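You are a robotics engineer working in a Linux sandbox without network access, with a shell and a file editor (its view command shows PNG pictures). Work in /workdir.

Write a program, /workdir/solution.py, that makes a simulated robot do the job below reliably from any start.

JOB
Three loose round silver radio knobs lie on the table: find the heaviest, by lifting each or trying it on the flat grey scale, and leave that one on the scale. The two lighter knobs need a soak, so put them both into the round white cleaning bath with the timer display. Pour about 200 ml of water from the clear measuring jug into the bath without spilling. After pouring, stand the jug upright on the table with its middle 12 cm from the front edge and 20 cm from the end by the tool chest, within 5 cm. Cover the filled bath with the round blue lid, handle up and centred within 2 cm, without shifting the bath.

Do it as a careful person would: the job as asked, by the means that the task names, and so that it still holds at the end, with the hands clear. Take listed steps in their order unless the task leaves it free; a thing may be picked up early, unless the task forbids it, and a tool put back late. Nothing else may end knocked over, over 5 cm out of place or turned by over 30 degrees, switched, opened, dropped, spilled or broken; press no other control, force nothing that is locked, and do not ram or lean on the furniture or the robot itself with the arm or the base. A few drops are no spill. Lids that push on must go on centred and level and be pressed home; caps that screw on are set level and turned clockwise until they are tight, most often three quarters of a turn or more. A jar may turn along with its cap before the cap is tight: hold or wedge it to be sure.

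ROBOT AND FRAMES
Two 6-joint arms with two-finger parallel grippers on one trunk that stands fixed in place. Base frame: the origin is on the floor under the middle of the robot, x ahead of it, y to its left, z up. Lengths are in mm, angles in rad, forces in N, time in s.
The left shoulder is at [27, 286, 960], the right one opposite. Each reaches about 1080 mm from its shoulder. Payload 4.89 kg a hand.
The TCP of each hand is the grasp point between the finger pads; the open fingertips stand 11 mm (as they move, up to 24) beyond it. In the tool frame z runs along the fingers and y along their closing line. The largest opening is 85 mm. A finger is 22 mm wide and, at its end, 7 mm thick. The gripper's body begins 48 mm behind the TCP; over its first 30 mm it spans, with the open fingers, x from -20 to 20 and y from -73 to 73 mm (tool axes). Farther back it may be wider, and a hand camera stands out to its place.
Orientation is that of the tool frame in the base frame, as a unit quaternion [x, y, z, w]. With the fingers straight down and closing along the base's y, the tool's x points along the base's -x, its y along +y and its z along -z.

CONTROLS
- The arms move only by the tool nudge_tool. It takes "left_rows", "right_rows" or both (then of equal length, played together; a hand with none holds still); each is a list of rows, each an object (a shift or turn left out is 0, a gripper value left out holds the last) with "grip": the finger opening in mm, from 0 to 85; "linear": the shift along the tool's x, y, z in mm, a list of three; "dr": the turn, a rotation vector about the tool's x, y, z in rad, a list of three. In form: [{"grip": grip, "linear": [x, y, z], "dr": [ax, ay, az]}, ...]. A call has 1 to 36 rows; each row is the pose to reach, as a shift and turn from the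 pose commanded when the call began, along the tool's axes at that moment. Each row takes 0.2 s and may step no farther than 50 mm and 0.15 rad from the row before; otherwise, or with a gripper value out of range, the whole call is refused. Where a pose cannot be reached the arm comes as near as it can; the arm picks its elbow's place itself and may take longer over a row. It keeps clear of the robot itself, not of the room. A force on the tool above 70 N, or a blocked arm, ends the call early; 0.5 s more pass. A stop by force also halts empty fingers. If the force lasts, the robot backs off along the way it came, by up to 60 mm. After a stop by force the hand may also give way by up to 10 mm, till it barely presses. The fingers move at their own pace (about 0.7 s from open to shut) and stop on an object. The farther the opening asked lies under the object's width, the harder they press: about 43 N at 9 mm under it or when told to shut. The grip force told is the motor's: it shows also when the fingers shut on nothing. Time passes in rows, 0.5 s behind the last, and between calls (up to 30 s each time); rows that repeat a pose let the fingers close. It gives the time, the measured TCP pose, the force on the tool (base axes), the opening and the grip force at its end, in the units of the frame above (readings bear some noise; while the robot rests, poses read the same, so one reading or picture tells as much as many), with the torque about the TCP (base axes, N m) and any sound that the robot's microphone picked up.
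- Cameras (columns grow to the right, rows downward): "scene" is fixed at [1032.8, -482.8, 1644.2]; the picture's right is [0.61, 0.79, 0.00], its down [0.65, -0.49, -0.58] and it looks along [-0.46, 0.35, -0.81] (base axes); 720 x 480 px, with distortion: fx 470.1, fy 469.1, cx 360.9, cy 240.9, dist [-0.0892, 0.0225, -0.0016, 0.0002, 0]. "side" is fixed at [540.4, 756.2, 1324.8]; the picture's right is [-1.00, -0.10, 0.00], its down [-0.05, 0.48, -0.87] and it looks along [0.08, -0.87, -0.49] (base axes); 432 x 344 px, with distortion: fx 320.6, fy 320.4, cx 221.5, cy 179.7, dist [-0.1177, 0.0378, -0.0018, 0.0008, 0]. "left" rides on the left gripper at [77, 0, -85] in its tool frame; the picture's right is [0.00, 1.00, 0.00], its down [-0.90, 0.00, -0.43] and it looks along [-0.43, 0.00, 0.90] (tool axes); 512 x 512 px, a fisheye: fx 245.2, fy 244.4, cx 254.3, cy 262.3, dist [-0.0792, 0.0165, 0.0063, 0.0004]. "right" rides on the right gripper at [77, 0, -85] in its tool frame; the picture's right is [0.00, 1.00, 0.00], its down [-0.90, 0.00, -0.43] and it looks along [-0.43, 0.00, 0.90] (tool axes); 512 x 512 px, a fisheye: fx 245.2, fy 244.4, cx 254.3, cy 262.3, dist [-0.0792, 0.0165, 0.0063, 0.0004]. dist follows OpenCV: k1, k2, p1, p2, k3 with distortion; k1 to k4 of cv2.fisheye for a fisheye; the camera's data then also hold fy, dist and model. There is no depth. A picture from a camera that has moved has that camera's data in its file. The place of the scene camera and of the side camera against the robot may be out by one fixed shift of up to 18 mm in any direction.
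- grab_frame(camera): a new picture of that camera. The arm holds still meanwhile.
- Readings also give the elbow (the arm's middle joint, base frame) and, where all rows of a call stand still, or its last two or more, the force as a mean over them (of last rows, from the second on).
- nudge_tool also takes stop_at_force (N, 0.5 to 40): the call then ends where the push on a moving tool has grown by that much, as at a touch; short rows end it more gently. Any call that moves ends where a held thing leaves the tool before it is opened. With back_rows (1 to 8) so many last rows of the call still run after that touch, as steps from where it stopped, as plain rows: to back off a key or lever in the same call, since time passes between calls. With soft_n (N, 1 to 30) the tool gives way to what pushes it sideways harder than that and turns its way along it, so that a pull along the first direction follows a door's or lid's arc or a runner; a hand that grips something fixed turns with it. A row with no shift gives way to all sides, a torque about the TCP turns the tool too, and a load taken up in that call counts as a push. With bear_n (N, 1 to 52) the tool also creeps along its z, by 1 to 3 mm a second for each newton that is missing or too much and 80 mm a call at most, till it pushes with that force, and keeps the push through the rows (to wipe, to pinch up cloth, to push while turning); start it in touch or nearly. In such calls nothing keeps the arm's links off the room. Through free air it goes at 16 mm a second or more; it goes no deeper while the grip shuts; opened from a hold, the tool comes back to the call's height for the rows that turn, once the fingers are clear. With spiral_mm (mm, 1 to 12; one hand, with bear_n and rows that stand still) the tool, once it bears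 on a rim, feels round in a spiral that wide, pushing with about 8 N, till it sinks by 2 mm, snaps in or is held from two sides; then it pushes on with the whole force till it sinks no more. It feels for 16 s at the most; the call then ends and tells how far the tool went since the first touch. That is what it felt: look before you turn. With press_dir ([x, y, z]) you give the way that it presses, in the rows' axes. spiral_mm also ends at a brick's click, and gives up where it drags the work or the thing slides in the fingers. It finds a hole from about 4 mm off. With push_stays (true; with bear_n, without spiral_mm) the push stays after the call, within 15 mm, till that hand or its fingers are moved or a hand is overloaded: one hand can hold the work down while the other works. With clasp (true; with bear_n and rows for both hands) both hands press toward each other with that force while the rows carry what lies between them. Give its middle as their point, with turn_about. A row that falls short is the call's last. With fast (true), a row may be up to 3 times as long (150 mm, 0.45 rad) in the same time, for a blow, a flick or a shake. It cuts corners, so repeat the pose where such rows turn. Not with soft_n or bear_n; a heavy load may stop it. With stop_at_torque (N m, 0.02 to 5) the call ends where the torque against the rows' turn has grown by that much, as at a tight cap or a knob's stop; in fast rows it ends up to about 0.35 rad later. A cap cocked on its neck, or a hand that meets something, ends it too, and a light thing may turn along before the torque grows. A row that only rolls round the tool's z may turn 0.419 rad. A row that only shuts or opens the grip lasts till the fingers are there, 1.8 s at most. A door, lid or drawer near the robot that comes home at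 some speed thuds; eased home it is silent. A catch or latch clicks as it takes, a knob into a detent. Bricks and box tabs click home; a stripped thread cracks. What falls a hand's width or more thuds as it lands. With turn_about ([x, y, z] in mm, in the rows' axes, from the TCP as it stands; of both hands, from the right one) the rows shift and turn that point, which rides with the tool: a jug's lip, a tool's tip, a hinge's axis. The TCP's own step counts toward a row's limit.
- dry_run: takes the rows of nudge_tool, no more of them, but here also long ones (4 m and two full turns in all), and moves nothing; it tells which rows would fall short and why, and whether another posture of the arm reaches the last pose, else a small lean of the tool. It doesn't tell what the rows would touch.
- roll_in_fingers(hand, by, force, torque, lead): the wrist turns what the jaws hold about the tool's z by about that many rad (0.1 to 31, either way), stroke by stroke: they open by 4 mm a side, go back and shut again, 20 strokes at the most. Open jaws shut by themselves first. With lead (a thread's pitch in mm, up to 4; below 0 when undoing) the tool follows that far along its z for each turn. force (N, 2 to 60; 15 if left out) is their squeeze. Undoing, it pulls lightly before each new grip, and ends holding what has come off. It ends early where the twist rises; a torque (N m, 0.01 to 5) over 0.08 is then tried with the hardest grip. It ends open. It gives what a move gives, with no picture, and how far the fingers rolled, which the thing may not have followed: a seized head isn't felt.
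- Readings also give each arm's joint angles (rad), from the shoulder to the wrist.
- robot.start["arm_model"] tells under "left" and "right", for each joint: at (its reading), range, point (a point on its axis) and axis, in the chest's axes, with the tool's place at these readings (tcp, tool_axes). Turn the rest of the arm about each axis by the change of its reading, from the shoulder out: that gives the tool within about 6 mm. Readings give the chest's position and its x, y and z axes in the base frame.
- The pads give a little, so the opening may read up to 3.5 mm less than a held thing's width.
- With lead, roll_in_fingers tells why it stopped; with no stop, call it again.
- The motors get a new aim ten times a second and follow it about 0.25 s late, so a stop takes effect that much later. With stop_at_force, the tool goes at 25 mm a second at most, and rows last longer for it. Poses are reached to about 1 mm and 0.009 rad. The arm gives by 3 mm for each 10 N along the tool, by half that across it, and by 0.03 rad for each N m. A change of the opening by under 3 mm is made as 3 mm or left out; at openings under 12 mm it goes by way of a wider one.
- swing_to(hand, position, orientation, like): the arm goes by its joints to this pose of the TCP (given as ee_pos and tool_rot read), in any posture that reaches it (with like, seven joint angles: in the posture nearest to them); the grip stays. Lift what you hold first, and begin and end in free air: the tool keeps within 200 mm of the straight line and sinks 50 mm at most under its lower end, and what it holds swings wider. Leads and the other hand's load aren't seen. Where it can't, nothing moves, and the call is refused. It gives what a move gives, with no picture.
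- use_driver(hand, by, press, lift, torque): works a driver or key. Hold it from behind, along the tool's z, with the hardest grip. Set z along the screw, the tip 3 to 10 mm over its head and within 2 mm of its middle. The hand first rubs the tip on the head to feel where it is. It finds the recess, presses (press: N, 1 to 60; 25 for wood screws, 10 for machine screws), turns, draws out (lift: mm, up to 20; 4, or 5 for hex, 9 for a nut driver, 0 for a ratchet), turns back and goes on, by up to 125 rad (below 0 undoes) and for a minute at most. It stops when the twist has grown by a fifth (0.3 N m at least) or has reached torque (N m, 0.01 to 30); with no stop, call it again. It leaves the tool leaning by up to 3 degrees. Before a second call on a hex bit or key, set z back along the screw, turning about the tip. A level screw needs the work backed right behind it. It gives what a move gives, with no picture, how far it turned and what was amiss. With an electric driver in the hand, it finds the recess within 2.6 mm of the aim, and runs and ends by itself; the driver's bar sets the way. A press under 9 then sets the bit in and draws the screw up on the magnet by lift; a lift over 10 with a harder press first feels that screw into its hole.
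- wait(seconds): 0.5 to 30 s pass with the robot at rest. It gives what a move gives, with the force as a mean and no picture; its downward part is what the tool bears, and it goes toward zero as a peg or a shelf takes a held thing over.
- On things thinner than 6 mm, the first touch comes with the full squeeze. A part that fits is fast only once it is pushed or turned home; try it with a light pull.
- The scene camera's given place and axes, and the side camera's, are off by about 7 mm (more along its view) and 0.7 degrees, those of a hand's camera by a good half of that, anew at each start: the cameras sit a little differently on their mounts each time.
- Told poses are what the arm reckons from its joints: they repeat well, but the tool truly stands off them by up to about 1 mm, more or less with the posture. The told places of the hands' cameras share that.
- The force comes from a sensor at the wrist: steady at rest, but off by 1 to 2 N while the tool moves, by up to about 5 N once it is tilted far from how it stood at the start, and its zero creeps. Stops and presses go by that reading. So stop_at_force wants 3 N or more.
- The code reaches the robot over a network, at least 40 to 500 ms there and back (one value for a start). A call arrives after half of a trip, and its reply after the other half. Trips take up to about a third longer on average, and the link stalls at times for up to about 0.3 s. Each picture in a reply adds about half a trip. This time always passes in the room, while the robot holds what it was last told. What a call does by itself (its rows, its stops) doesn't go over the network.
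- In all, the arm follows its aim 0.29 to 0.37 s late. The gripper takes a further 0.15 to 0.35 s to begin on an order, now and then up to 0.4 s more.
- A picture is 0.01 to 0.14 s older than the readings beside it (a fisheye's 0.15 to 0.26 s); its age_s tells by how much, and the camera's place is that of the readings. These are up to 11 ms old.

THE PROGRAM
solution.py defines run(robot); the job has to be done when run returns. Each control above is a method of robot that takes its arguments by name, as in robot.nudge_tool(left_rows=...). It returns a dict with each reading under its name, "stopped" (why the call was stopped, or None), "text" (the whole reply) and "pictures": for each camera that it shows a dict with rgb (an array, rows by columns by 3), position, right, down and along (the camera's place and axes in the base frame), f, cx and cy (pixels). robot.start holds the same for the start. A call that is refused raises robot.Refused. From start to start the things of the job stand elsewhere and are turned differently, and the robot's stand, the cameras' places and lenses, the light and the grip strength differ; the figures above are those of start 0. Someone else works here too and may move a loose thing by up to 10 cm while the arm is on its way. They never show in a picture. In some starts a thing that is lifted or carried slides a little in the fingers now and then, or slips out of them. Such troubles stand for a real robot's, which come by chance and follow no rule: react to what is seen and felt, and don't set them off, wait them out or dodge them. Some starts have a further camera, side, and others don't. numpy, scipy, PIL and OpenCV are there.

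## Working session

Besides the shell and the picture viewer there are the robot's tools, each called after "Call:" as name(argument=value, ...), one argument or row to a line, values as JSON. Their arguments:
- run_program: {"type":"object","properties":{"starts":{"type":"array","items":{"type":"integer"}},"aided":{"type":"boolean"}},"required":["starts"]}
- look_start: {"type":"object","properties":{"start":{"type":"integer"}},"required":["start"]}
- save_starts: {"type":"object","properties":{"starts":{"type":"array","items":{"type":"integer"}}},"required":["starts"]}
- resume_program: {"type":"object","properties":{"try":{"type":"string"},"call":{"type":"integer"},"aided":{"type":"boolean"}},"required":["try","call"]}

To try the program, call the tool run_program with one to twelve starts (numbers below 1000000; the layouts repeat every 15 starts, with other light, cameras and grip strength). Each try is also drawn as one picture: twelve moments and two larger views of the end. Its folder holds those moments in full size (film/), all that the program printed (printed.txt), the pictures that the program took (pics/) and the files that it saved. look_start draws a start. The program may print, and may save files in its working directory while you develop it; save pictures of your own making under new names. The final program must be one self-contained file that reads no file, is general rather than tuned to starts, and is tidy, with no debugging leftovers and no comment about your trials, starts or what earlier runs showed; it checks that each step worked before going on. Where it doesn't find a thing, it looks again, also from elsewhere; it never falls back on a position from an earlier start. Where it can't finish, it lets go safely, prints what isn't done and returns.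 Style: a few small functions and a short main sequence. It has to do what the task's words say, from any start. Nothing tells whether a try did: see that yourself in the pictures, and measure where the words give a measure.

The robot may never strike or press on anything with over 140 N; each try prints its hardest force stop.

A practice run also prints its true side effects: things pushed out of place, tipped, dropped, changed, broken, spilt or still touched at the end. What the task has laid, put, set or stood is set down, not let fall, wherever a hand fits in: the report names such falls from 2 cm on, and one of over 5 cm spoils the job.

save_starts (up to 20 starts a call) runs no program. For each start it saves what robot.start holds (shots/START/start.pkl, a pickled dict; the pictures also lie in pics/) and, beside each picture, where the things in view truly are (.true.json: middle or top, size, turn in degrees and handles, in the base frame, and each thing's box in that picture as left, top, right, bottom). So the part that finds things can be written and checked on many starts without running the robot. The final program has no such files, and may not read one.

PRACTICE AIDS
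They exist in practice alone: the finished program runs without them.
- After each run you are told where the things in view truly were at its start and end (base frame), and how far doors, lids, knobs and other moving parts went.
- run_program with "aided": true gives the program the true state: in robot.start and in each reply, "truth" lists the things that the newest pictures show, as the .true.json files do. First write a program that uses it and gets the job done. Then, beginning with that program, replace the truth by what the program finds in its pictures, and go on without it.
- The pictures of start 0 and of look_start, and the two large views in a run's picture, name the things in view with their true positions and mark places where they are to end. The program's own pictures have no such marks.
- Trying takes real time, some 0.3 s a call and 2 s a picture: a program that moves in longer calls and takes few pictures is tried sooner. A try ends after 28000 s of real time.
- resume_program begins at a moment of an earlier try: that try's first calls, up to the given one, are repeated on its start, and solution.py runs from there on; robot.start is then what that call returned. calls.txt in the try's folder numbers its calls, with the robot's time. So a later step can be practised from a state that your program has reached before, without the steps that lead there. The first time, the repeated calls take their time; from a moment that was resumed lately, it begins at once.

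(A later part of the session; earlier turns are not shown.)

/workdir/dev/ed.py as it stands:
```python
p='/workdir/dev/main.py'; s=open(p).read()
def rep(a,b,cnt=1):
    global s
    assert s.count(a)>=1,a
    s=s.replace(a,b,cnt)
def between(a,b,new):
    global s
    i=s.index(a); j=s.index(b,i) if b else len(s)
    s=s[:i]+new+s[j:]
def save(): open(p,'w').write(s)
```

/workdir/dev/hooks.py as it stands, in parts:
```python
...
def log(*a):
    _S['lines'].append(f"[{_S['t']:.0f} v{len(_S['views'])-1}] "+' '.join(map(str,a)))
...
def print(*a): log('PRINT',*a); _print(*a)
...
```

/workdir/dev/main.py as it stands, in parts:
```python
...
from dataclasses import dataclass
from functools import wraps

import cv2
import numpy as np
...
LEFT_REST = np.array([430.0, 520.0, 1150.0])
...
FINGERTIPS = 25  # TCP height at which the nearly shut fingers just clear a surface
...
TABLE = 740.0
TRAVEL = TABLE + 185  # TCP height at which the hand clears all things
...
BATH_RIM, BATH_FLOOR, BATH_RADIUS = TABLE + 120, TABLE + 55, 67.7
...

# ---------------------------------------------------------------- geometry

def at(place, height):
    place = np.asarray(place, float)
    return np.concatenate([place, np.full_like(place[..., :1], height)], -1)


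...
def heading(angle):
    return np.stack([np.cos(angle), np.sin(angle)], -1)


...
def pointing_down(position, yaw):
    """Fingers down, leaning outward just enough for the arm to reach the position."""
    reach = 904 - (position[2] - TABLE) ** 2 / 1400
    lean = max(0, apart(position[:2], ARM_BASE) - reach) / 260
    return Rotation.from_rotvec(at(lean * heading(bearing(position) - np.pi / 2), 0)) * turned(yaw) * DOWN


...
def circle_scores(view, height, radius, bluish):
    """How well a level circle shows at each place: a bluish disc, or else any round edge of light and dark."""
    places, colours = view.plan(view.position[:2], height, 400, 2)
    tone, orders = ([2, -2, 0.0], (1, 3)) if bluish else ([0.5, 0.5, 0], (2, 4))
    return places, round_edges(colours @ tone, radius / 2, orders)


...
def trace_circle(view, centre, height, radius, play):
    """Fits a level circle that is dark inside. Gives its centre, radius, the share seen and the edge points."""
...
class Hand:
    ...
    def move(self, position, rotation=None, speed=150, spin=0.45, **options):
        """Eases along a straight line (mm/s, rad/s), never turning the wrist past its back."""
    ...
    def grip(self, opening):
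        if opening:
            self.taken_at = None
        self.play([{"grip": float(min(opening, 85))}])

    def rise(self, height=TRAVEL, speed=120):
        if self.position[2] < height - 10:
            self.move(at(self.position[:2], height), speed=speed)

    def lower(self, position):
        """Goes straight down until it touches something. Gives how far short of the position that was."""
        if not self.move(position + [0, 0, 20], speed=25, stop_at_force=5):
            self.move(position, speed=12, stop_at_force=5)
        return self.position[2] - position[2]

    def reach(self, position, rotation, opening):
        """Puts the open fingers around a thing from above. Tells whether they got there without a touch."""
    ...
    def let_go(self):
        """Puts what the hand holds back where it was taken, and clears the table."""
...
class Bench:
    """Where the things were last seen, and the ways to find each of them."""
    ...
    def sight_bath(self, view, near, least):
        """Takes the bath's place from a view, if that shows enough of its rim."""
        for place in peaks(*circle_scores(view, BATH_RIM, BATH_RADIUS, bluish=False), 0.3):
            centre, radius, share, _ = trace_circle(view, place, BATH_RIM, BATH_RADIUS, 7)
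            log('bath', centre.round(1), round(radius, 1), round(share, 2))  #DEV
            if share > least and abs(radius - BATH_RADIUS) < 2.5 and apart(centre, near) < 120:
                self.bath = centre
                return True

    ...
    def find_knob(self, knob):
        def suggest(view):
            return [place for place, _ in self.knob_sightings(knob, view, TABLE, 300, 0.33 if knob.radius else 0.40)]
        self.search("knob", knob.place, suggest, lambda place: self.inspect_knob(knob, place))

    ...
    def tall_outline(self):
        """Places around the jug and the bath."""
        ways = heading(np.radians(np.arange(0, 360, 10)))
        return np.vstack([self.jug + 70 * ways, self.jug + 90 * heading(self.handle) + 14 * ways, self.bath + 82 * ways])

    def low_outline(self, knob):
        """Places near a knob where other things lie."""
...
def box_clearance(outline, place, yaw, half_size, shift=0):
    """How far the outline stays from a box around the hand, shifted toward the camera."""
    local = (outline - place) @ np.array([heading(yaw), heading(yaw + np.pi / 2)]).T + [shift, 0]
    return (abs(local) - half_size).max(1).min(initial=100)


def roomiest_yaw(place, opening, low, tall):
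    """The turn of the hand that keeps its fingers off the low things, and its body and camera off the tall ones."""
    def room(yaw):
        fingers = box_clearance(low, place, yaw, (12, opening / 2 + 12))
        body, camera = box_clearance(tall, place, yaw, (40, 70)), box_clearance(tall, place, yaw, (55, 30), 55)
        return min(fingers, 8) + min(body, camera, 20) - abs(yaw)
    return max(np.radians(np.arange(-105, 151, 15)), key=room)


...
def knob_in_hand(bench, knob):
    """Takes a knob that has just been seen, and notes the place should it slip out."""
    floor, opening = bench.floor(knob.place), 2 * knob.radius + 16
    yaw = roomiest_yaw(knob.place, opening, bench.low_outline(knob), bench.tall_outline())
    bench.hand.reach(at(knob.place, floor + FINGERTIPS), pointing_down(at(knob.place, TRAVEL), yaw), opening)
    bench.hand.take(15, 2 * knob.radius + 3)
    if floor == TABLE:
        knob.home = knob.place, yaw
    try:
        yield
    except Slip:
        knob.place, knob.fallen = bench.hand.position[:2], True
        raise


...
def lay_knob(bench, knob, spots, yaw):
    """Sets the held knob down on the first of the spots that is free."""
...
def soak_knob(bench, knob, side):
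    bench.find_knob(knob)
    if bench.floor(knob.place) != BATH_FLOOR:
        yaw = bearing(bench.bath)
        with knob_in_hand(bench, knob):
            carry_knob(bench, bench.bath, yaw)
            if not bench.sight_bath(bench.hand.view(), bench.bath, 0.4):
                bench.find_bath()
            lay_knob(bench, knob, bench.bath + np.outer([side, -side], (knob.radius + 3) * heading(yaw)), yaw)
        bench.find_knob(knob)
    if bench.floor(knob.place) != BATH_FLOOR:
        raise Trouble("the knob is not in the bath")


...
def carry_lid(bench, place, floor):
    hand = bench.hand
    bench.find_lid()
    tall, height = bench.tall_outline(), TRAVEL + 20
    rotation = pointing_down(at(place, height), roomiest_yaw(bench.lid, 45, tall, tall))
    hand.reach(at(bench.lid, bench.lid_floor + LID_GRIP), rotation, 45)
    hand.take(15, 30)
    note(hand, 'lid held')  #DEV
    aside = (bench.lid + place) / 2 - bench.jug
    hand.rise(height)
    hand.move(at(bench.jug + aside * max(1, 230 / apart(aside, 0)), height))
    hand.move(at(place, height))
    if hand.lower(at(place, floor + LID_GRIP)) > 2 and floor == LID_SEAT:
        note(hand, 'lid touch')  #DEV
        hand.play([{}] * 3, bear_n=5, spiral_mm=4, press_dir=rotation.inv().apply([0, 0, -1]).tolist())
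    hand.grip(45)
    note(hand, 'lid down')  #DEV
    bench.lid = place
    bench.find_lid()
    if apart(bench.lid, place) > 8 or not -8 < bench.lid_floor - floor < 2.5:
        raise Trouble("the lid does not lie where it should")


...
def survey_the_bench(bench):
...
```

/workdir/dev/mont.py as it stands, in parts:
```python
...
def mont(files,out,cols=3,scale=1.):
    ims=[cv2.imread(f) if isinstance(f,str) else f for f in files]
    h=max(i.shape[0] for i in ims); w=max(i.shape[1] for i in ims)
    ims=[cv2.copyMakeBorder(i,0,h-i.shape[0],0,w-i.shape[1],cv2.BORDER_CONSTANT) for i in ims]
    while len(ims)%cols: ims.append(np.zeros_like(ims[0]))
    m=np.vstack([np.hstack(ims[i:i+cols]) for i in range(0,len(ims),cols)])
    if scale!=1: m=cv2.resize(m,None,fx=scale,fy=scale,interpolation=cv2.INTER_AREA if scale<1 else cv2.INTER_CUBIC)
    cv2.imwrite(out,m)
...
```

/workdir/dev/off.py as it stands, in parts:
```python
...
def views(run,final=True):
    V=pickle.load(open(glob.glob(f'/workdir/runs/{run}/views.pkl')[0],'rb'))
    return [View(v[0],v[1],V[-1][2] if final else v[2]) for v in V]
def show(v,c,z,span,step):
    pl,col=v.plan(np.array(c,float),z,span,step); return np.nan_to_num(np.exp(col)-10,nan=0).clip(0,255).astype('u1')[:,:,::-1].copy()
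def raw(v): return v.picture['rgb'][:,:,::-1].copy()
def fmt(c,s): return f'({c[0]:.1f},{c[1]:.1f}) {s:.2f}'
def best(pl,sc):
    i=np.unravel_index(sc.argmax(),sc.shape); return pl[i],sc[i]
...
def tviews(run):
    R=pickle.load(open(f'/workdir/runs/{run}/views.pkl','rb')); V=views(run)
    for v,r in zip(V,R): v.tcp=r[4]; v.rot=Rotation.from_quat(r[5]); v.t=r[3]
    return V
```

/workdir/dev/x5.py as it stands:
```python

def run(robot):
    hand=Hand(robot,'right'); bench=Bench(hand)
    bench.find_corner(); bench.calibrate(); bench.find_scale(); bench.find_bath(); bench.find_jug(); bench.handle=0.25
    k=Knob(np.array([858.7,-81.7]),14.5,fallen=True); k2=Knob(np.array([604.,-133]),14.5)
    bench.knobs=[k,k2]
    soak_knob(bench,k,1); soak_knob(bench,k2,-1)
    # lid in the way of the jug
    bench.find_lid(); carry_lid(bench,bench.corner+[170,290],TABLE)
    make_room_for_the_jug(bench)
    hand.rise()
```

View /workdir/runs/020_start46/film.png

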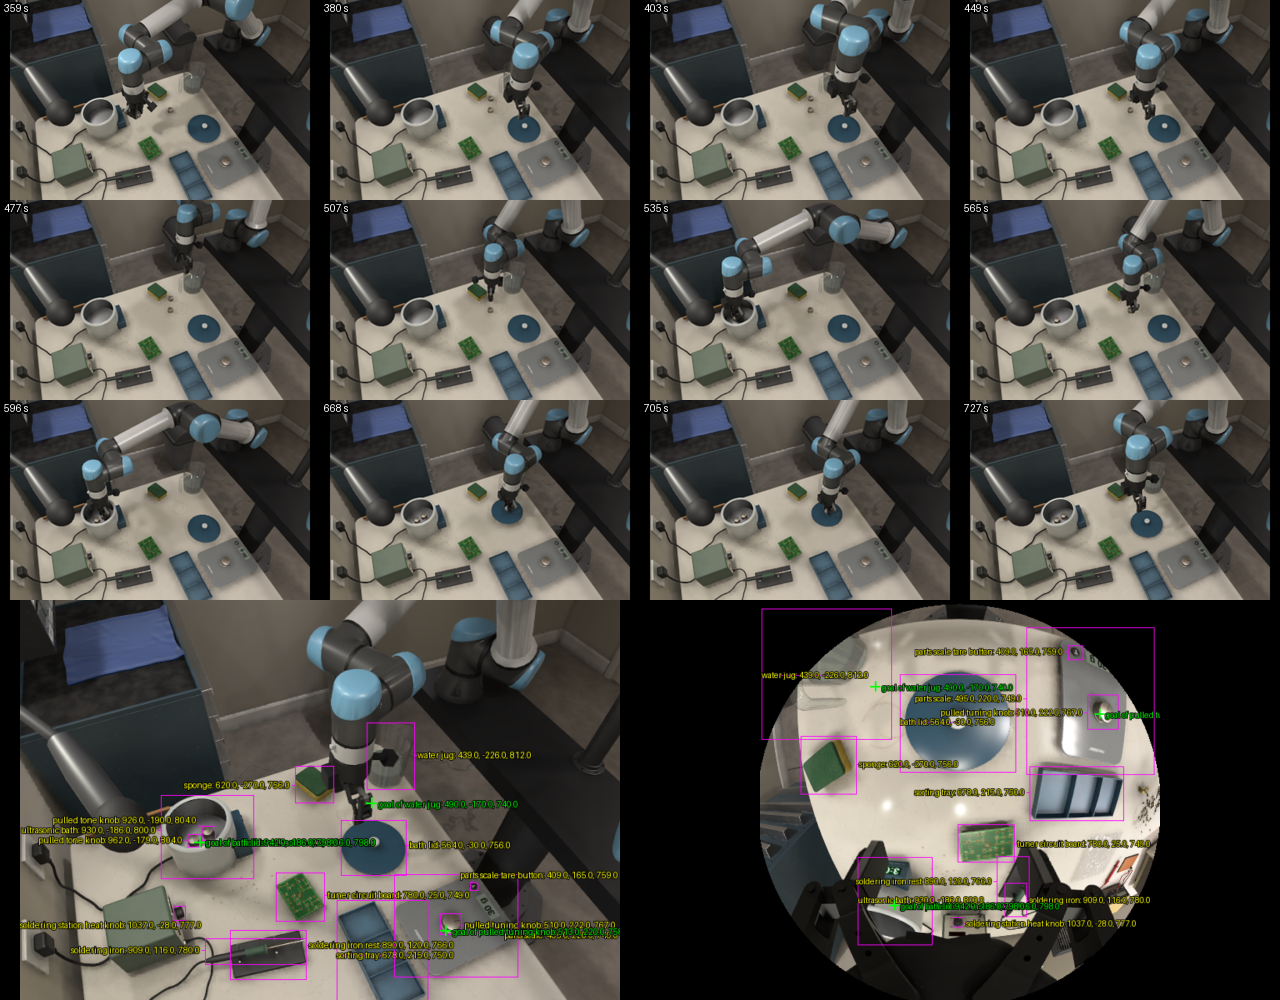

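```bash
cd /workdir/dev; head -5 ../runs/020_start46/log.txt | cut -c1-200; cat > t2.py <<'EOF'
from off import *
V=views('020_start46'); ims=[]
for i in (27,31):
    v=V[i]; pl,sc=circle_scores(v,BATH_RIM,BATH_RADIUS,False); print(v.position.round(),fmt(*best(pl,sc)))
    for d in ([0,0],[15,0],[0,15],[-15,0],[-40,0],[30,30]):
        c,r,s,_=trace_circle(v,np.array([942,-185.])+d,BATH_RIM,BATH_RADIUS,7); print('  ',d,c,round(r,1),round(s,2))
    ims+=[raw(v),show(v,[942,-185],BATH_RIM,127.75,.5)]
mont([cv2.resize(i,(380,380)) for i in ims],'m.png',4,1)
EOF
python3 t2.py
```

```text
[374 v-1] SOUND heard: thud
[376 v1] suggest lid (130, 130) [[133.0, 401.0]]
[380 v2] lid [497.5  23.4] 746.2 0.85 0.63
[398 v6] mount [ 4.2 -2.   6.3] [ 0.24 -0.32  0.15] 0.51
[403 v7] suggest scale (150, 450) [[43.0, 595.0], [429.0, 428.0]]
[ 859. -202.  985.] (941.5,-185.7) 0.29
   [0, 0] [ 942.59 -184.66] 68.1 0.57
   [15, 0] [ 955.39 -181.61] 70.1 0.29
   [0, 15] [ 939.82 -176.97] 66.9 0.35
   [-15, 0] [ 924.52 -186.07] 66.2 0.43
   [-40, 0] [ 902.63 -184.76] 64.3 0.42
   [30, 30] [ 972.24 -156.  ] 64.9 0.22
[ 859. -201.  982.] (941.3,-184.6) 0.29
   [0, 0] [ 942.5  -184.64] 67.9 0.57
   [15, 0] [ 952.86 -180.98] 67.6 0.24
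   [0, 15] [ 940.54 -176.47] 66.7 0.38
   [-15, 0] [ 923.86 -186.69] 65.3 0.36
   [-40, 0] [ 902.87 -186.35] 64.8 0.39
   [30, 30] [ 970.68 -152.57] 63.1 0.29
```

View /workdir/dev/m.png

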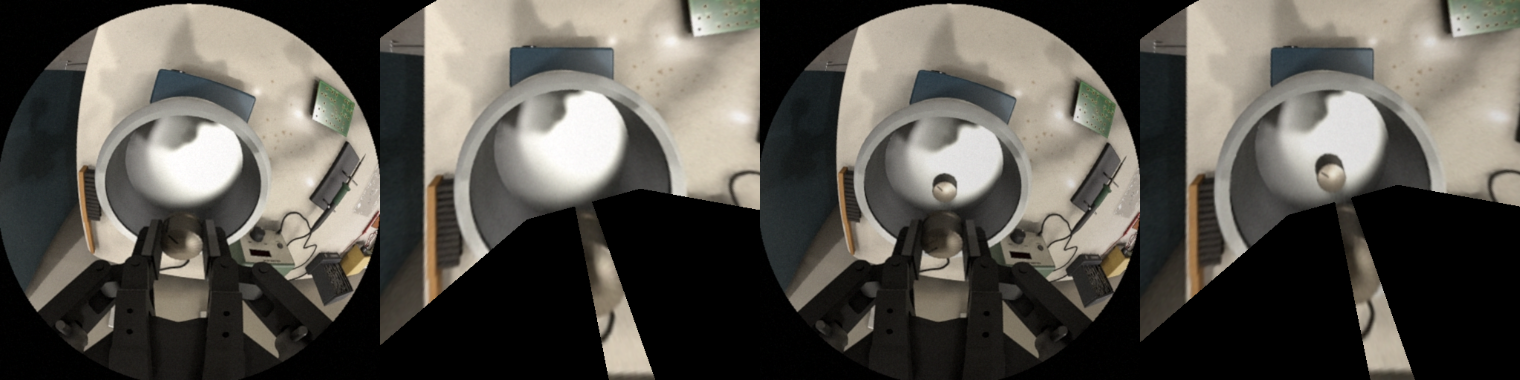

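```bash
cd /workdir/dev && cat > e.py <<'EOF'
from ed import *
rep('''BATH_RADIUS, bluish=False), 0.3):
            centre''','''BATH_RADIUS, bluish=False), 0.4 * least):
            centre''')
rep('bench.bath, 0.4):','bench.bath, 0.45):')
save()
EOF
python3 e.py; sed -i '/lid in the way/,/make_room/d' x5.py; cd ..; cat dev/main.py dev/x5.py dev/hooks.py > solution.py
```

```text
(no output)
```

Call:
resume_program(
  try="018_start46",
  call=160,
)

```text
start 46: the program crashed; ended at 375 s after 2 calls; force stops 0; side effects: old knob was dropped, not set down; pulled tone knob was let fall 11 cm into its place; picture: runs/021_start46/film.png
truly, at the start (base frame, mm): pulled tuning knob middle [696.0, 16.0, 749.0], turned 162.0 degrees; parts scale pan top [513.0, 220.0, 758.0], turned -90.0 degrees; pulled tone knob middle [791.0, -67.0, 749.0], turned -44.0 degrees; ultrasonic bath middle [930.0, -186.0, 800.0], turned -90.0 degrees; pulled tone knob middle [604.0, -135.0, 749.0], turned -53.0 degrees; water jug middle [439.0, -226.0, 812.0], turned 14.0 degrees; table end top [480.0, -180.0, 740.0], turned -90.0 degrees; bath lid middle [500.0, 28.0, 756.0], turned 3.0 degrees; parts scale middle [495.0, 220.0, 749.0], turned -90.0 degrees; sorting tray middle [678.0, 215.0, 750.0], turned -90.0 degrees; parts scale tare button middle [409.0, 165.0, 759.0], slid to -0.0 (shut 0.0, open 2.0); sponge middle [620.0, -270.0, 756.0]; tuner circuit board middle [780.0, 25.0, 749.0], turned -82.0 degrees
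truly, at the end (base frame, mm): pulled tuning knob middle [510.0, 222.0, 767.0], turned 163.0 degrees; parts scale pan top [513.0, 220.0, 758.0], turned -90.0 degrees; pulled tone knob middle [906.0, -177.0, 809.0], turned 82.0 degrees; ultrasonic bath middle [930.0, -186.0, 800.0], turned -90.0 degrees; pulled tone knob middle [604.0, -133.0, 749.0], turned -52.0 degrees; water jug middle [439.0, -226.0, 812.0], turned 14.0 degrees; table end top [480.0, -180.0, 740.0], turned -90.0 degrees; bath lid middle [500.0, 28.0, 756.0], turned 3.0 degrees; soldering station heat knob middle [1037.0, -28.0, 777.0], turned to 0.0 degrees (shut 0.0, open 270.0); tuner circuit board middle [780.0, 25.0, 749.0], turned -82.0 degrees; soldering station power button middle [1044.0, 24.0, 794.0], slid to -0.0 (shut 0.0, open 2.0); sponge middle [620.0, -270.0, 756.0]; bench brush middle [1110.0, -327.0, 752.0], turned 0.0 degrees; soldering station middle [1104.0, -10.0, 791.0], turned -90.0 degrees; soldering iron middle [909.0, 116.0, 780.0], turned -10.0 degrees; soldering iron rest middle [890.0, 120.0, 766.0], turned -10.0 degrees
truly, parts that move: parts scale tare button slides from 0 (shut) to 2 (open) mm: -0 at the start, -0 to -0 on the way, -0 at the end; soldering station heat knob turns from 0 (shut) to 270 (open) degrees: 0 at the start, 0 to 0 on the way, 0 at the end; soldering station power button slides from 0 (shut) to 2 (open) mm: -0 at the start, -0 to -0 on the way, -0 at the end
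Traceback (most recent call last):
  File "solution.py", line 334, in play
    reply = self.robot.nudge_tool(**{f"{self.side}_rows": rows}, **options)
  File "solution.py", line 951, in call
    r=getattr(s._r,n)(**k)
Refused: row 1 steps farther than a row can; nothing moved

The above exception was the direct cause of the following exception:

Traceback (most recent call last):
  File "solution.py", line 967, in run
    try: _run(_Robot(robot))
         ~~~~^^^^^^^^^^^^^^^
  File "solution.py", line 928, in run
    bench.find_corner(); bench.calibrate(); bench.find_scale(); bench.find_bath(); bench.find_jug(); bench.handle=0.25
    ~~~~~~~~~~~~~~~~~^^
  File "solution.py", line 486, in find_corner
    self.corner = table_corner(self.hand.look_down_on(place, TABLE + 440))
                               ~~~~~~~~~~~~~~~~~~~~~~^^^^^^^^^^^^^^^^^^^^
  File "solution.py", line 418, in look_down_on
    self.move(camera - rotation.apply(CAMERA + self.mount[:3] @ CAMERA_AXES), rotation)
    ~~~~~~~~~^^^^^^^^^^^^^^^^^^^^^^^^^^^^^^^^^^^^^^^^^^^^^^^^^^^^^^^^^^^^^^^^^^^^^^^^^^
  File "solution.py", line 357, in move
    if self.play(rows, **options):
       ~~~~~~~~~^^^^^^^^^^^^^^^^^
  File "solution.py", line 336, in play
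    raise Trouble(refusal) from refusal
<run_path>.Trouble: row 1 steps farther than a row can; nothing moved
```

```bash
cd /workdir && cat > dev/x5.py <<'EOF'

def run(robot):
    Hand(robot, "left").move(LEFT_REST)
    hand=Hand(robot,'right'); bench=Bench(hand)
    survey_the_bench(bench)
    bench.knobs.sort(key=lambda k:k.radius)
    for k,off,side in zip(bench.knobs,([26,111],[-20,-103] if bench.bath[0]>900 else [-100,30]),(1,-1)):
        bench.find_knob(k)
        spot=bench.bath+off; t=bench.tall_outline()
        try:
            with knob_in_hand(bench,k): lay_knob(bench,k,[spot],roomiest_yaw(spot,45,t,t))
        except Trouble as e: print('setup',e); hand.let_go()
        k.fallen=True
        soak_knob(bench,k,side)
    hand.rise()
EOF
cat dev/main.py dev/x5.py dev/hooks.py > solution.py
```

```text
(no output)
```

Call:
run_program(
  starts=[1,6],
  aided=true,
)

```text
start 1: the program crashed; ended at 364 s after 154 calls; force stops 0; side effects: none; picture: runs/022_start1/film.png
truly, at the start (base frame, mm): pulled tuning knob middle [696.0, 16.0, 749.0], turned 162.0 degrees; parts scale pan top [513.0, 220.0, 758.0], turned -90.0 degrees; pulled tone knob middle [791.0, -67.0, 749.0], turned -44.0 degrees; ultrasonic bath middle [930.0, -186.0, 800.0], turned -90.0 degrees; pulled tone knob middle [604.0, -135.0, 749.0], turned -53.0 degrees; water jug middle [439.0, -225.0, 812.0], turned 14.0 degrees; table end top [480.0, -180.0, 740.0], turned -90.0 degrees; bath lid middle [500.0, 28.0, 756.0], turned 3.0 degrees; parts scale middle [495.0, 220.0, 749.0], turned -90.0 degrees; sorting tray middle [678.0, 215.0, 750.0], turned -90.0 degrees; parts scale tare button middle [409.0, 165.0, 759.0], slid to -0.0 (shut 0.0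, open 2.0); sponge middle [620.0, -270.0, 756.0]
truly, at the end (base frame, mm): pulled tuning knob middle [696.0, 16.0, 749.0], turned 162.0 degrees; parts scale pan top [513.0, 220.0, 758.0], turned -90.0 degrees; pulled tone knob middle [966.0, -180.0, 804.0], turned 17.0 degrees; ultrasonic bath middle [930.0, -186.0, 800.0], turned -90.0 degrees; pulled tone knob middle [945.0, -297.0, 749.0], turned 24.0 degrees; water jug middle [439.0, -225.0, 812.0], turned 14.0 degrees; table end top [480.0, -180.0, 740.0], turned -90.0 degrees; bath lid middle [500.0, 28.0, 756.0], turned 3.0 degrees; bench brush middle [1110.0, -326.0, 752.0], turned 0.0 degrees; ultrasonic bath cord middle [1190.0, -176.0, 756.0]; soldering station heat knob middle [1037.0, -28.0, 777.0], turned to 0.0 degrees (shut 0.0, open 270.0); sponge middle [620.0, -270.0, 756.0]; soldering station middle [1104.0, -10.0, 791.0], turned -90.0 degrees; soldering station power button middle [1044.0, 24.0, 794.0], slid to -0.0 (shut 0.0, open 2.0); tuner circuit board middle [780.0, 25.0, 749.0], turned -82.0 degrees; ultrasonic bath plug middle [1288.0, -230.0, 870.0], turned -90.0 degrees
truly, parts that move: parts scale tare button slides from 0 (shut) to 2 (open) mm: -0 at the start, -0 to -0 on the way, -0 at the end; bath start button slides from 0 (shut) to 2 (open) mm: -0 at the start, -0 to -0 on the way, -0 at the end; soldering station heat knob turns from 0 (shut) to 270 (open) degrees: 0 at the start, 0 to 0 on the way, 0 at the end; soldering station power button slides from 0 (shut) to 2 (open) mm: -0 at the start, -0 to -0 on the way, -0 at the end; dial cord pulley turns from 0 (shut) to 360 (open) degrees: 0 at the start, 0 to 0 on the way, 0 at the end; dial cord pulley turns from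 0 (shut) to 360 (open) degrees: 0 at the start, 0 to 0 on the way, 0 at the end; dial cord pulley turns from 0 (shut) to 360 (open) degrees: -0 at the start, -0 to -0 on the way, -0 at the end
setup there is no room for the knob
soak_knob: the fingers shut to 0 mm; trying again
soak_knob: the fingers shut to 0 mm; trying again
soak_knob: the fingers shut to 0 mm; trying again
Traceback (most recent call last):
  File "solution.py", line 974, in run
    try: _run(_Robot(robot))
         ~~~~^^^^^^^^^^^^^^^
  File "solution.py", line 938, in run
    soak_knob(bench,k,side)
    ~~~~~~~~~^^^^^^^^^^^^^^
  File "solution.py", line 434, in trying
    return step(bench, *arguments)
  File "solution.py", line 716, in soak_knob
    with knob_in_hand(bench, knob):
         ~~~~~~~~~~~~^^^^^^^^^^^^^
  File "solution.py", line 655, in knob_in_hand
    bench.hand.take(15, 2 * knob.radius + 3)
    ~~~~~~~~~~~~~~~^^^^^^^^^^^^^^^^^^^^^^^^^
  File "solution.py", line 394, in take
    raise Trouble(f"the fingers shut to {width:.0f} mm")
<run_path>.Trouble: the fingers shut to 0 mm

start 6: the program crashed; ended at 254 s after 143 calls; force stops 0; side effects: none; picture: runs/022_start6/film.png
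truly, at the start (base frame, mm): pulled tuning knob middle [639.0, 4.0, 749.0], turned 130.0 degrees; parts scale pan top [463.0, 170.0, 758.0], turned -90.0 degrees; pulled tone knob middle [585.0, -83.0, 749.0], turned -29.0 degrees; ultrasonic bath middle [764.0, -313.0, 800.0], turned -36.0 degrees; pulled tone knob middle [505.0, -145.0, 749.0], turned -5.0 degrees; water jug middle [410.0, -305.0, 812.0], turned -90.0 degrees; table end top [430.0, -230.0, 740.0], turned -90.0 degrees; bath lid middle [430.0, -30.0, 756.0], turned -90.0 degrees; sponge middle [570.0, -320.0, 756.0]; parts scale tare button middle [359.0, 115.0, 759.0], slid to -0.0 (shut 0.0, open 2.0); parts scale middle [445.0, 170.0, 749.0], turned -90.0 degrees; bath start button middle [738.0, -408.0, 774.0], slid to -0.0 (shut 0.0, open 2.0)
truly, at the end (base frame, mm): pulled tuning knob middle [639.0, 4.0, 749.0], turned 130.0 degrees; parts scale pan top [463.0, 170.0, 758.0], turned -90.0 degrees; pulled tone knob middle [788.0, -300.0, 804.0], turned -13.0 degrees; ultrasonic bath middle [764.0, -313.0, 800.0], turned -36.0 degrees; pulled tone knob middle [672.0, -303.0, 749.0], turned -26.0 degrees; water jug middle [410.0, -305.0, 812.0], turned -90.0 degrees; table end top [430.0, -230.0, 740.0], turned -90.0 degrees; bath lid middle [430.0, -30.0, 756.0], turned -90.0 degrees; sponge middle [570.0, -320.0, 756.0]; bath start button middle [738.0, -408.0, 774.0], slid to -0.0 (shut 0.0, open 2.0); tuner circuit board middle [730.0, -25.0, 749.0], turned -82.0 degrees; ultrasonic bath cord middle [1031.0, -251.0, 778.0]; bench brush middle [1060.0, -377.0, 752.0], turned 0.0 degrees; soldering station heat knob middle [987.0, -78.0, 777.0], turned to 0.0 degrees (shut 0.0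, open 270.0); soldering iron rest middle [840.0, 70.0, 766.0], turned -10.0 degrees; soldering iron middle [859.0, 66.0, 780.0], turned -10.0 degrees
truly, parts that move: parts scale tare button slides from 0 (shut) to 2 (open) mm: -0 at the start, -0 to -0 on the way, -0 at the end; bath start button slides from 0 (shut) to 2 (open) mm: -0 at the start, -0 to -0 on the way, -0 at the end; dial cord pulley turns from 0 (shut) to 360 (open) degrees: 0 at the start, 0 to 0 on the way, 0 at the end; soldering station power button slides from 0 (shut) to 2 (open) mm: -0 at the start, -0 to -0 on the way, -0 at the end; soldering station heat knob turns from 0 (shut) to 270 (open) degrees: 0 at the start, 0 to 0 on the way, 0 at the end
setup the fingers shut to 0 mm
soak_knob: the fingers shut to 0 mm; trying again
soak_knob: the fingers shut to 0 mm; trying again
soak_knob: the fingers shut to 0 mm; trying again
Traceback (most recent call last):
  File "solution.py", line 974, in run
    try: _run(_Robot(robot))
         ~~~~^^^^^^^^^^^^^^^
  File "solution.py", line 938, in run
    soak_knob(bench,k,side)
    ~~~~~~~~~^^^^^^^^^^^^^^
  File "solution.py", line 434, in trying
    return step(bench, *arguments)
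  File "solution.py", line 716, in soak_knob
    with knob_in_hand(bench, knob):
         ~~~~~~~~~~~~^^^^^^^^^^^^^
  File "solution.py", line 655, in knob_in_hand
    bench.hand.take(15, 2 * knob.radius + 3)
    ~~~~~~~~~~~~~~~^^^^^^^^^^^^^^^^^^^^^^^^^
  File "solution.py", line 394, in take
    raise Trouble(f"the fingers shut to {width:.0f} mm")
<run_path>.Trouble: the fingers shut to 0 mm
```

```bash
cd /workdir && for s in 1 6; do sed -n '/done survey/,$p' runs/022_start$s/log.txt | sed 's/the force on the tool changed by as much as was asked; the/touch/' | cut -c1-200; done; cd dev; cat > t2.py <<'EOF'
from off import *
fs=sorted(glob.glob('../runs/022_start6/film/*.png'))[7:12:2]+sorted(glob.glob('../runs/022_start1/film/*.png'))[5:12:3]; print(fs)
mont([cv2.imread(f) for f in fs],'m.png',3,.7)
EOF
python3 t2.py
```

```text
['../runs/022_start6/film/07_136s.png', '../runs/022_start6/film/09_186s.png', '../runs/022_start6/film/11_254s.png', '../runs/022_start1/film/05_101s.png', '../runs/022_start1/film/08_207s.png', '../runs/022_start1/film/11_364s.png']
```

View /workdir/dev/m.png

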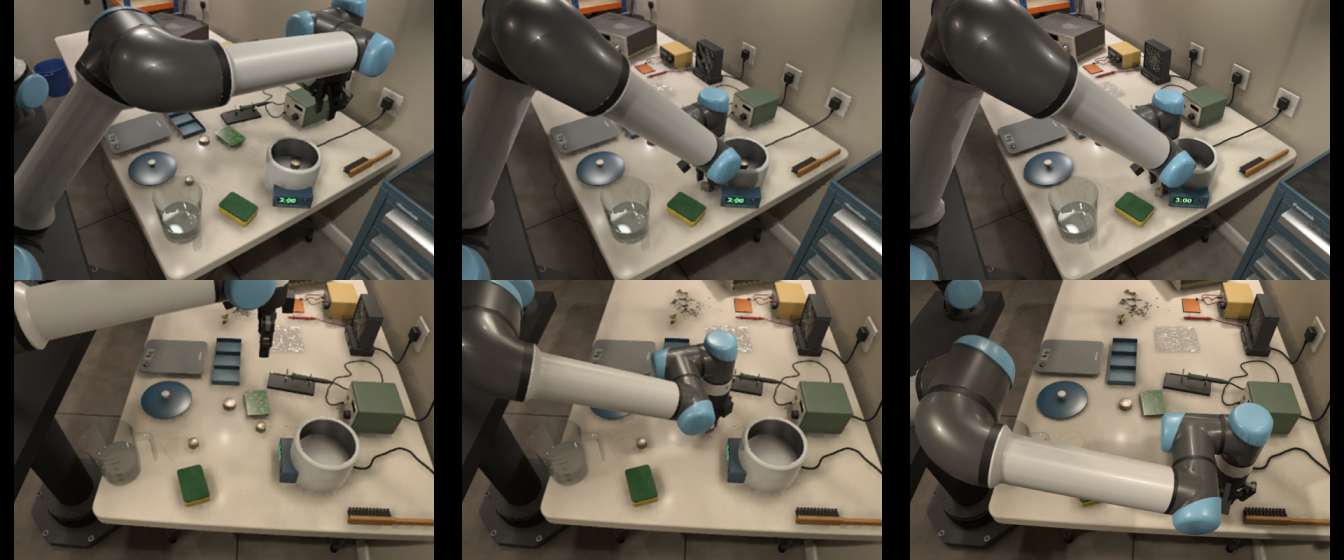

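```bash
cd /workdir && for s in 1 6; do tail -n 32 runs/022_start$s/log.txt | sed 's/stopped in row.*was asked; the/touch/' | cut -c1-160; done; cd dev; cat > t2.py <<'EOF'
from off import *
for r in ('022_start1','022_start6'):
    V=tviews(r)
fs=['../runs/022_start6/film/09_186s.png','../runs/022_start1/film/05_101s.png','../runs/022_start1/film/11_364s.png']
a=[cv2.imread(f) for f in fs]; print(a[0].shape)
b=cv2.imread('../start0/pics/000_side.png'); c=cv2.imread('../start0/pics/000_scene.png')
mont([cv2.resize(x,(600,450),interpolation=cv2.INTER_CUBIC) for x in (a[0][150:300,270:470],cv2.imread('../shots/0/pics/000_side.png'),cv2.imread('../shots/0/pics/000_scene.png'))],'m.png',3,1)
EOF
python3 t2.py
```

```text
[75 v18] jug [ 426.9 -228.5] 59.5 0.98 445
[80 v21] handle 15 7.2 3.3
[82 v22] suggest knob (130, 130) [[235.0, 232.0], [327.0, 383.0]]
[86 v23] knob [ 605.8 -133.6] 740.0 [0.61 0.16]
[88 v24] suggest knob (330, 330) [[421.0, 300.0], [328.0, 384.0]]
[95 v25] knob [792.7 -65.8] 740.0 [0.74 0.08]
[95 v25] knob [698.7  17.2] 740.0 [-0.04  0.67]
[101 v26] suggest knob (330, 330) [[327.0, 384.0]]
[104 v27] knob [698.2  17.3] 740.0 [-0.01  0.72]
[106 v28] knob [698.2  17.2] 740.0 [0.72]
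[111 v29] knob [792.6 -65.3] 740.0 [0.74]
[117 v30] knob [ 605.9 -133.4] 740.0 [0.65]
[123 v31] knob [792.7 -65.8] 740.0 [0.74]
[156 v31] STOP touch [968.8, -74.8, 795.4] [0.0, 0.3, 0.0]
[156 v31] PRINT setup there is no room for the knob
[186 v32] knob [793.6 -63.9] 740.0 [0.72]
[213 v33] bath [ 944.1 -185.2] 68.1 0.59
[231 v34] knob [ 967.2 -179.3] 795.0 [0.99]
[236 v35] knob [ 606.3 -133.2] 740.0 [0.62]
[267 v35] STOP touch  [924.1, -287.9, 776.4] [-0.5, 0.4, 0.3]
[274 v36] knob [ 926.3 -289.8] 740.0 [0.78]
[287 v36] STOP touch  [927.6, -289.8, 776.2] [0.0, -0.4, 0.1]
[292 v36] PRINT soak_knob: the fingers shut to 0 mm; trying again
[298 v37] knob [ 929.1 -290.2] 740.0 [0.77]
[311 v37] STOP touch  [929.4, -289.9, 776.1] [-0.5, -0.8, -0.2]
[316 v37] PRINT soak_knob: the fingers shut to 0 mm; trying again
[322 v38] knob [ 931.8 -292.1] 740.0 [0.79]
[335 v38] STOP touch  [932.5, -291.5, 776.3] [-0.4, 0.1, -0.8]
[340 v38] PRINT soak_knob: the fingers shut to 0 mm; trying again
[346 v39] knob [ 935.2 -293.4] 740.0 [0.8]
[359 v39] STOP touch  [936.0, -293.4, 776.3] [0.3, -0.1, -0.4]
[364 v39] end
[59 v18] handle -89 7.5 4.1
[61 v19] suggest knob (130, 130) [[185.0, 272.0], [264.0, 334.0]]
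[64 v20] knob [ 504.  -144.8] 740.0 [0.7  0.09]
[64 v20] knob [583.  -82.8] 740.0 [0.64 0.26]
[66 v21] suggest knob (330, 330) [[266.0, 335.0], [320.0, 422.0]]
[69 v22] knob [584.  -82.6] 740.0 [0.74 0.06]
[69 v22] knob [638.    5.4] 740.0 [-0.15  0.65]
[71 v23] suggest knob (330, 330) [[319.0, 422.0]]
[74 v24] knob [637.8   4.8] 740.0 [-0.03  0.74]
[75 v25] knob [638.    4.9] 740.0 [0.73]
[77 v26] knob [583.8 -82.7] 740.0 [0.71]
[79 v27] knob [ 503.3 -144. ] 740.0 [0.71]
[81 v28] knob [584.  -82.3] 740.0 [0.75]
[96 v28] PRINT setup the fingers shut to 0 mm
[101 v29] knob [539.8 -12.3] 740.0 [0.67]
[103 v30] knob [539.9 -11.8] 740.0 [0.76]
[123 v31] bath [ 769.7 -302.8] 68.0 0.63
[137 v32] knob [ 786.5 -299.2] 795.0 [0.85]
[141 v33] knob [ 503.9 -144. ] 740.0 [0.71]
[167 v33] STOP touch  [670.2, -272.2, 776.5] [-1.1, 0.8, 1.4]
[174 v34] knob [ 667.8 -272.3] 740.0 [0.72]
[186 v34] STOP touch  [668.7, -272.6, 776.7] [-0.6, 0.1, 1.9]
[190 v34] PRINT soak_knob: the fingers shut to 0 mm; trying again
[195 v35] knob [ 671.1 -279.1] 740.0 [0.69]
[206 v35] STOP touch  [671.5, -278.9, 776.4] [-1.1, 0.4, 1.2]
[211 v35] PRINT soak_knob: the fingers shut to 0 mm; trying again
[216 v36] knob [ 671.3 -289.4] 740.0 [0.72]
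[228 v36] STOP touch  [672.0, -290.1, 776.4] [-0.7, 0.9, 2.4]
[233 v36] PRINT soak_knob: the fingers shut to 0 mm; trying again
[238 v37] knob [ 671.4 -293.9] 740.0 [0.69]
[249 v37] STOP touch  [671.6, -293.6, 776.3] [-0.8, 0.1, 1.3]
[254 v37] end
(400, 640, 3)
```

View /workdir/dev/m.png

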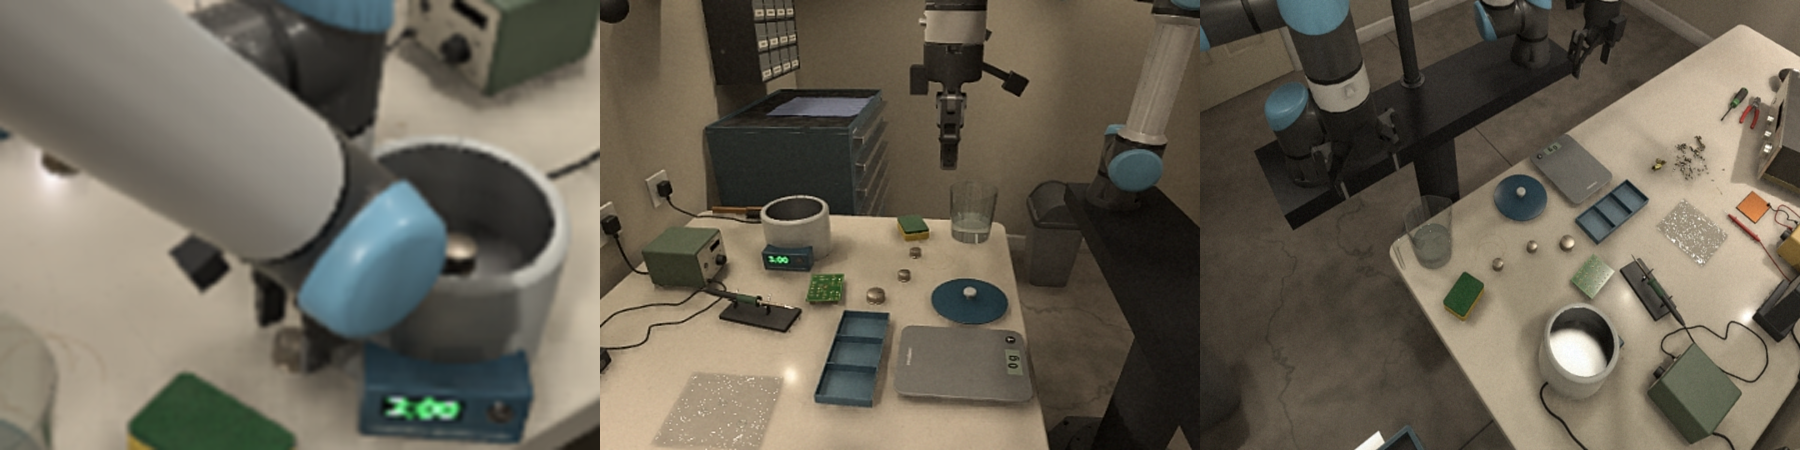

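```bash
cd /workdir/dev && cat > e.py <<'EOF'
from ed import *
between('def roomiest_yaw(','# ------','''def roomiest_turn(place, opening, low, tall, leans=(0,)):
    """The hand's yaw, and its lean toward the camera, that keep its fingers off low things and the rest off tall ones."""
    def room(turn):
        yaw, lean = turn
        fingers = box_clearance(low, place, yaw, (12, opening / 2 + 12))
        body = box_clearance(tall, place, yaw, (40, 70), 110 * lean)
        camera = box_clearance(tall, place, yaw, (83, 30), 110 * lean + 27)
        return min(fingers, 8) + min(body, camera, 20) - abs(yaw) - 40 * lean
    return max(product(np.radians(np.arange(-135, 151, 15)), leans), key=room)


''')
rep('''    yaw = roomiest_yaw(knob.place, opening, bench.low_outline(knob), bench.tall_outline())
    bench.hand.reach(at(knob.place, floor + FINGERTIPS), pointing_down(at(knob.place, TRAVEL), yaw), opening)
''','''    yaw, lean = roomiest_turn(knob.place, opening, bench.low_outline(knob), bench.tall_outline(), leans=(0, 0.4))
    rotation = pointing_down(at(knob.place, TRAVEL), yaw) * Rotation.from_rotvec([0, -lean, 0])
    bench.hand.reach(at(knob.place - 17 * lean * heading(yaw), floor + FINGERTIPS + 5 * lean), rotation, opening)
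''')
rep('roomiest_yaw(bench.lid, 45, tall, tall))','roomiest_turn(bench.lid, 45, tall, tall)[0])')
rep('from functools import wraps\n','from functools import wraps\nfrom itertools import product\n')
save()
EOF
python3 e.py; cat > x5.py <<'EOF'

def run(robot):
    Hand(robot, "left").move(LEFT_REST)
    hand=Hand(robot,'right'); bench=Bench(hand)
    survey_the_bench(bench)
    bench.knobs.sort(key=lambda k:k.radius)
    b=next(u for u in (robot.start['truth']['things'] if isinstance(robot.start['truth'],dict) else robot.start['truth']) if u['name']=='ultrasonic bath')
    panel=np.radians(b['yaw']-90)
    angs=[a for a in np.radians([170,100,215,135,60,250]) if np.cos(a-panel)<0.55]
    for k,a,side in zip(bench.knobs,angs,(1,-1)):
        bench.find_knob(k)
        spot=bench.bath+99*heading(a); t=bench.tall_outline(); yaw,lean=roomiest_turn(spot,45,t,t,(0,.4)); log('SETUP',spot,np.degrees(a),np.degrees(yaw),lean)
        try:
            with knob_in_hand(bench,k):
                hand.rise(); p=spot-7*heading(yaw); hand.move(at(p,TRAVEL),pointing_down(at(spot,TRAVEL),yaw)*Rotation.from_rotvec([0,-lean,0]))
                hand.lower(at(p,TABLE+29)); hand.grip(45); k.place=spot
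        except Trouble as e: print('setup',e); hand.let_go()
        k.fallen=True
        try: soak_knob(bench,k,side)
        except Trouble as e: print('FAIL',e); hand.let_go()
    hand.rise()
EOF
cd ..; cat dev/main.py dev/x5.py dev/hooks.py > solution.py
```

```text
(no output)
```

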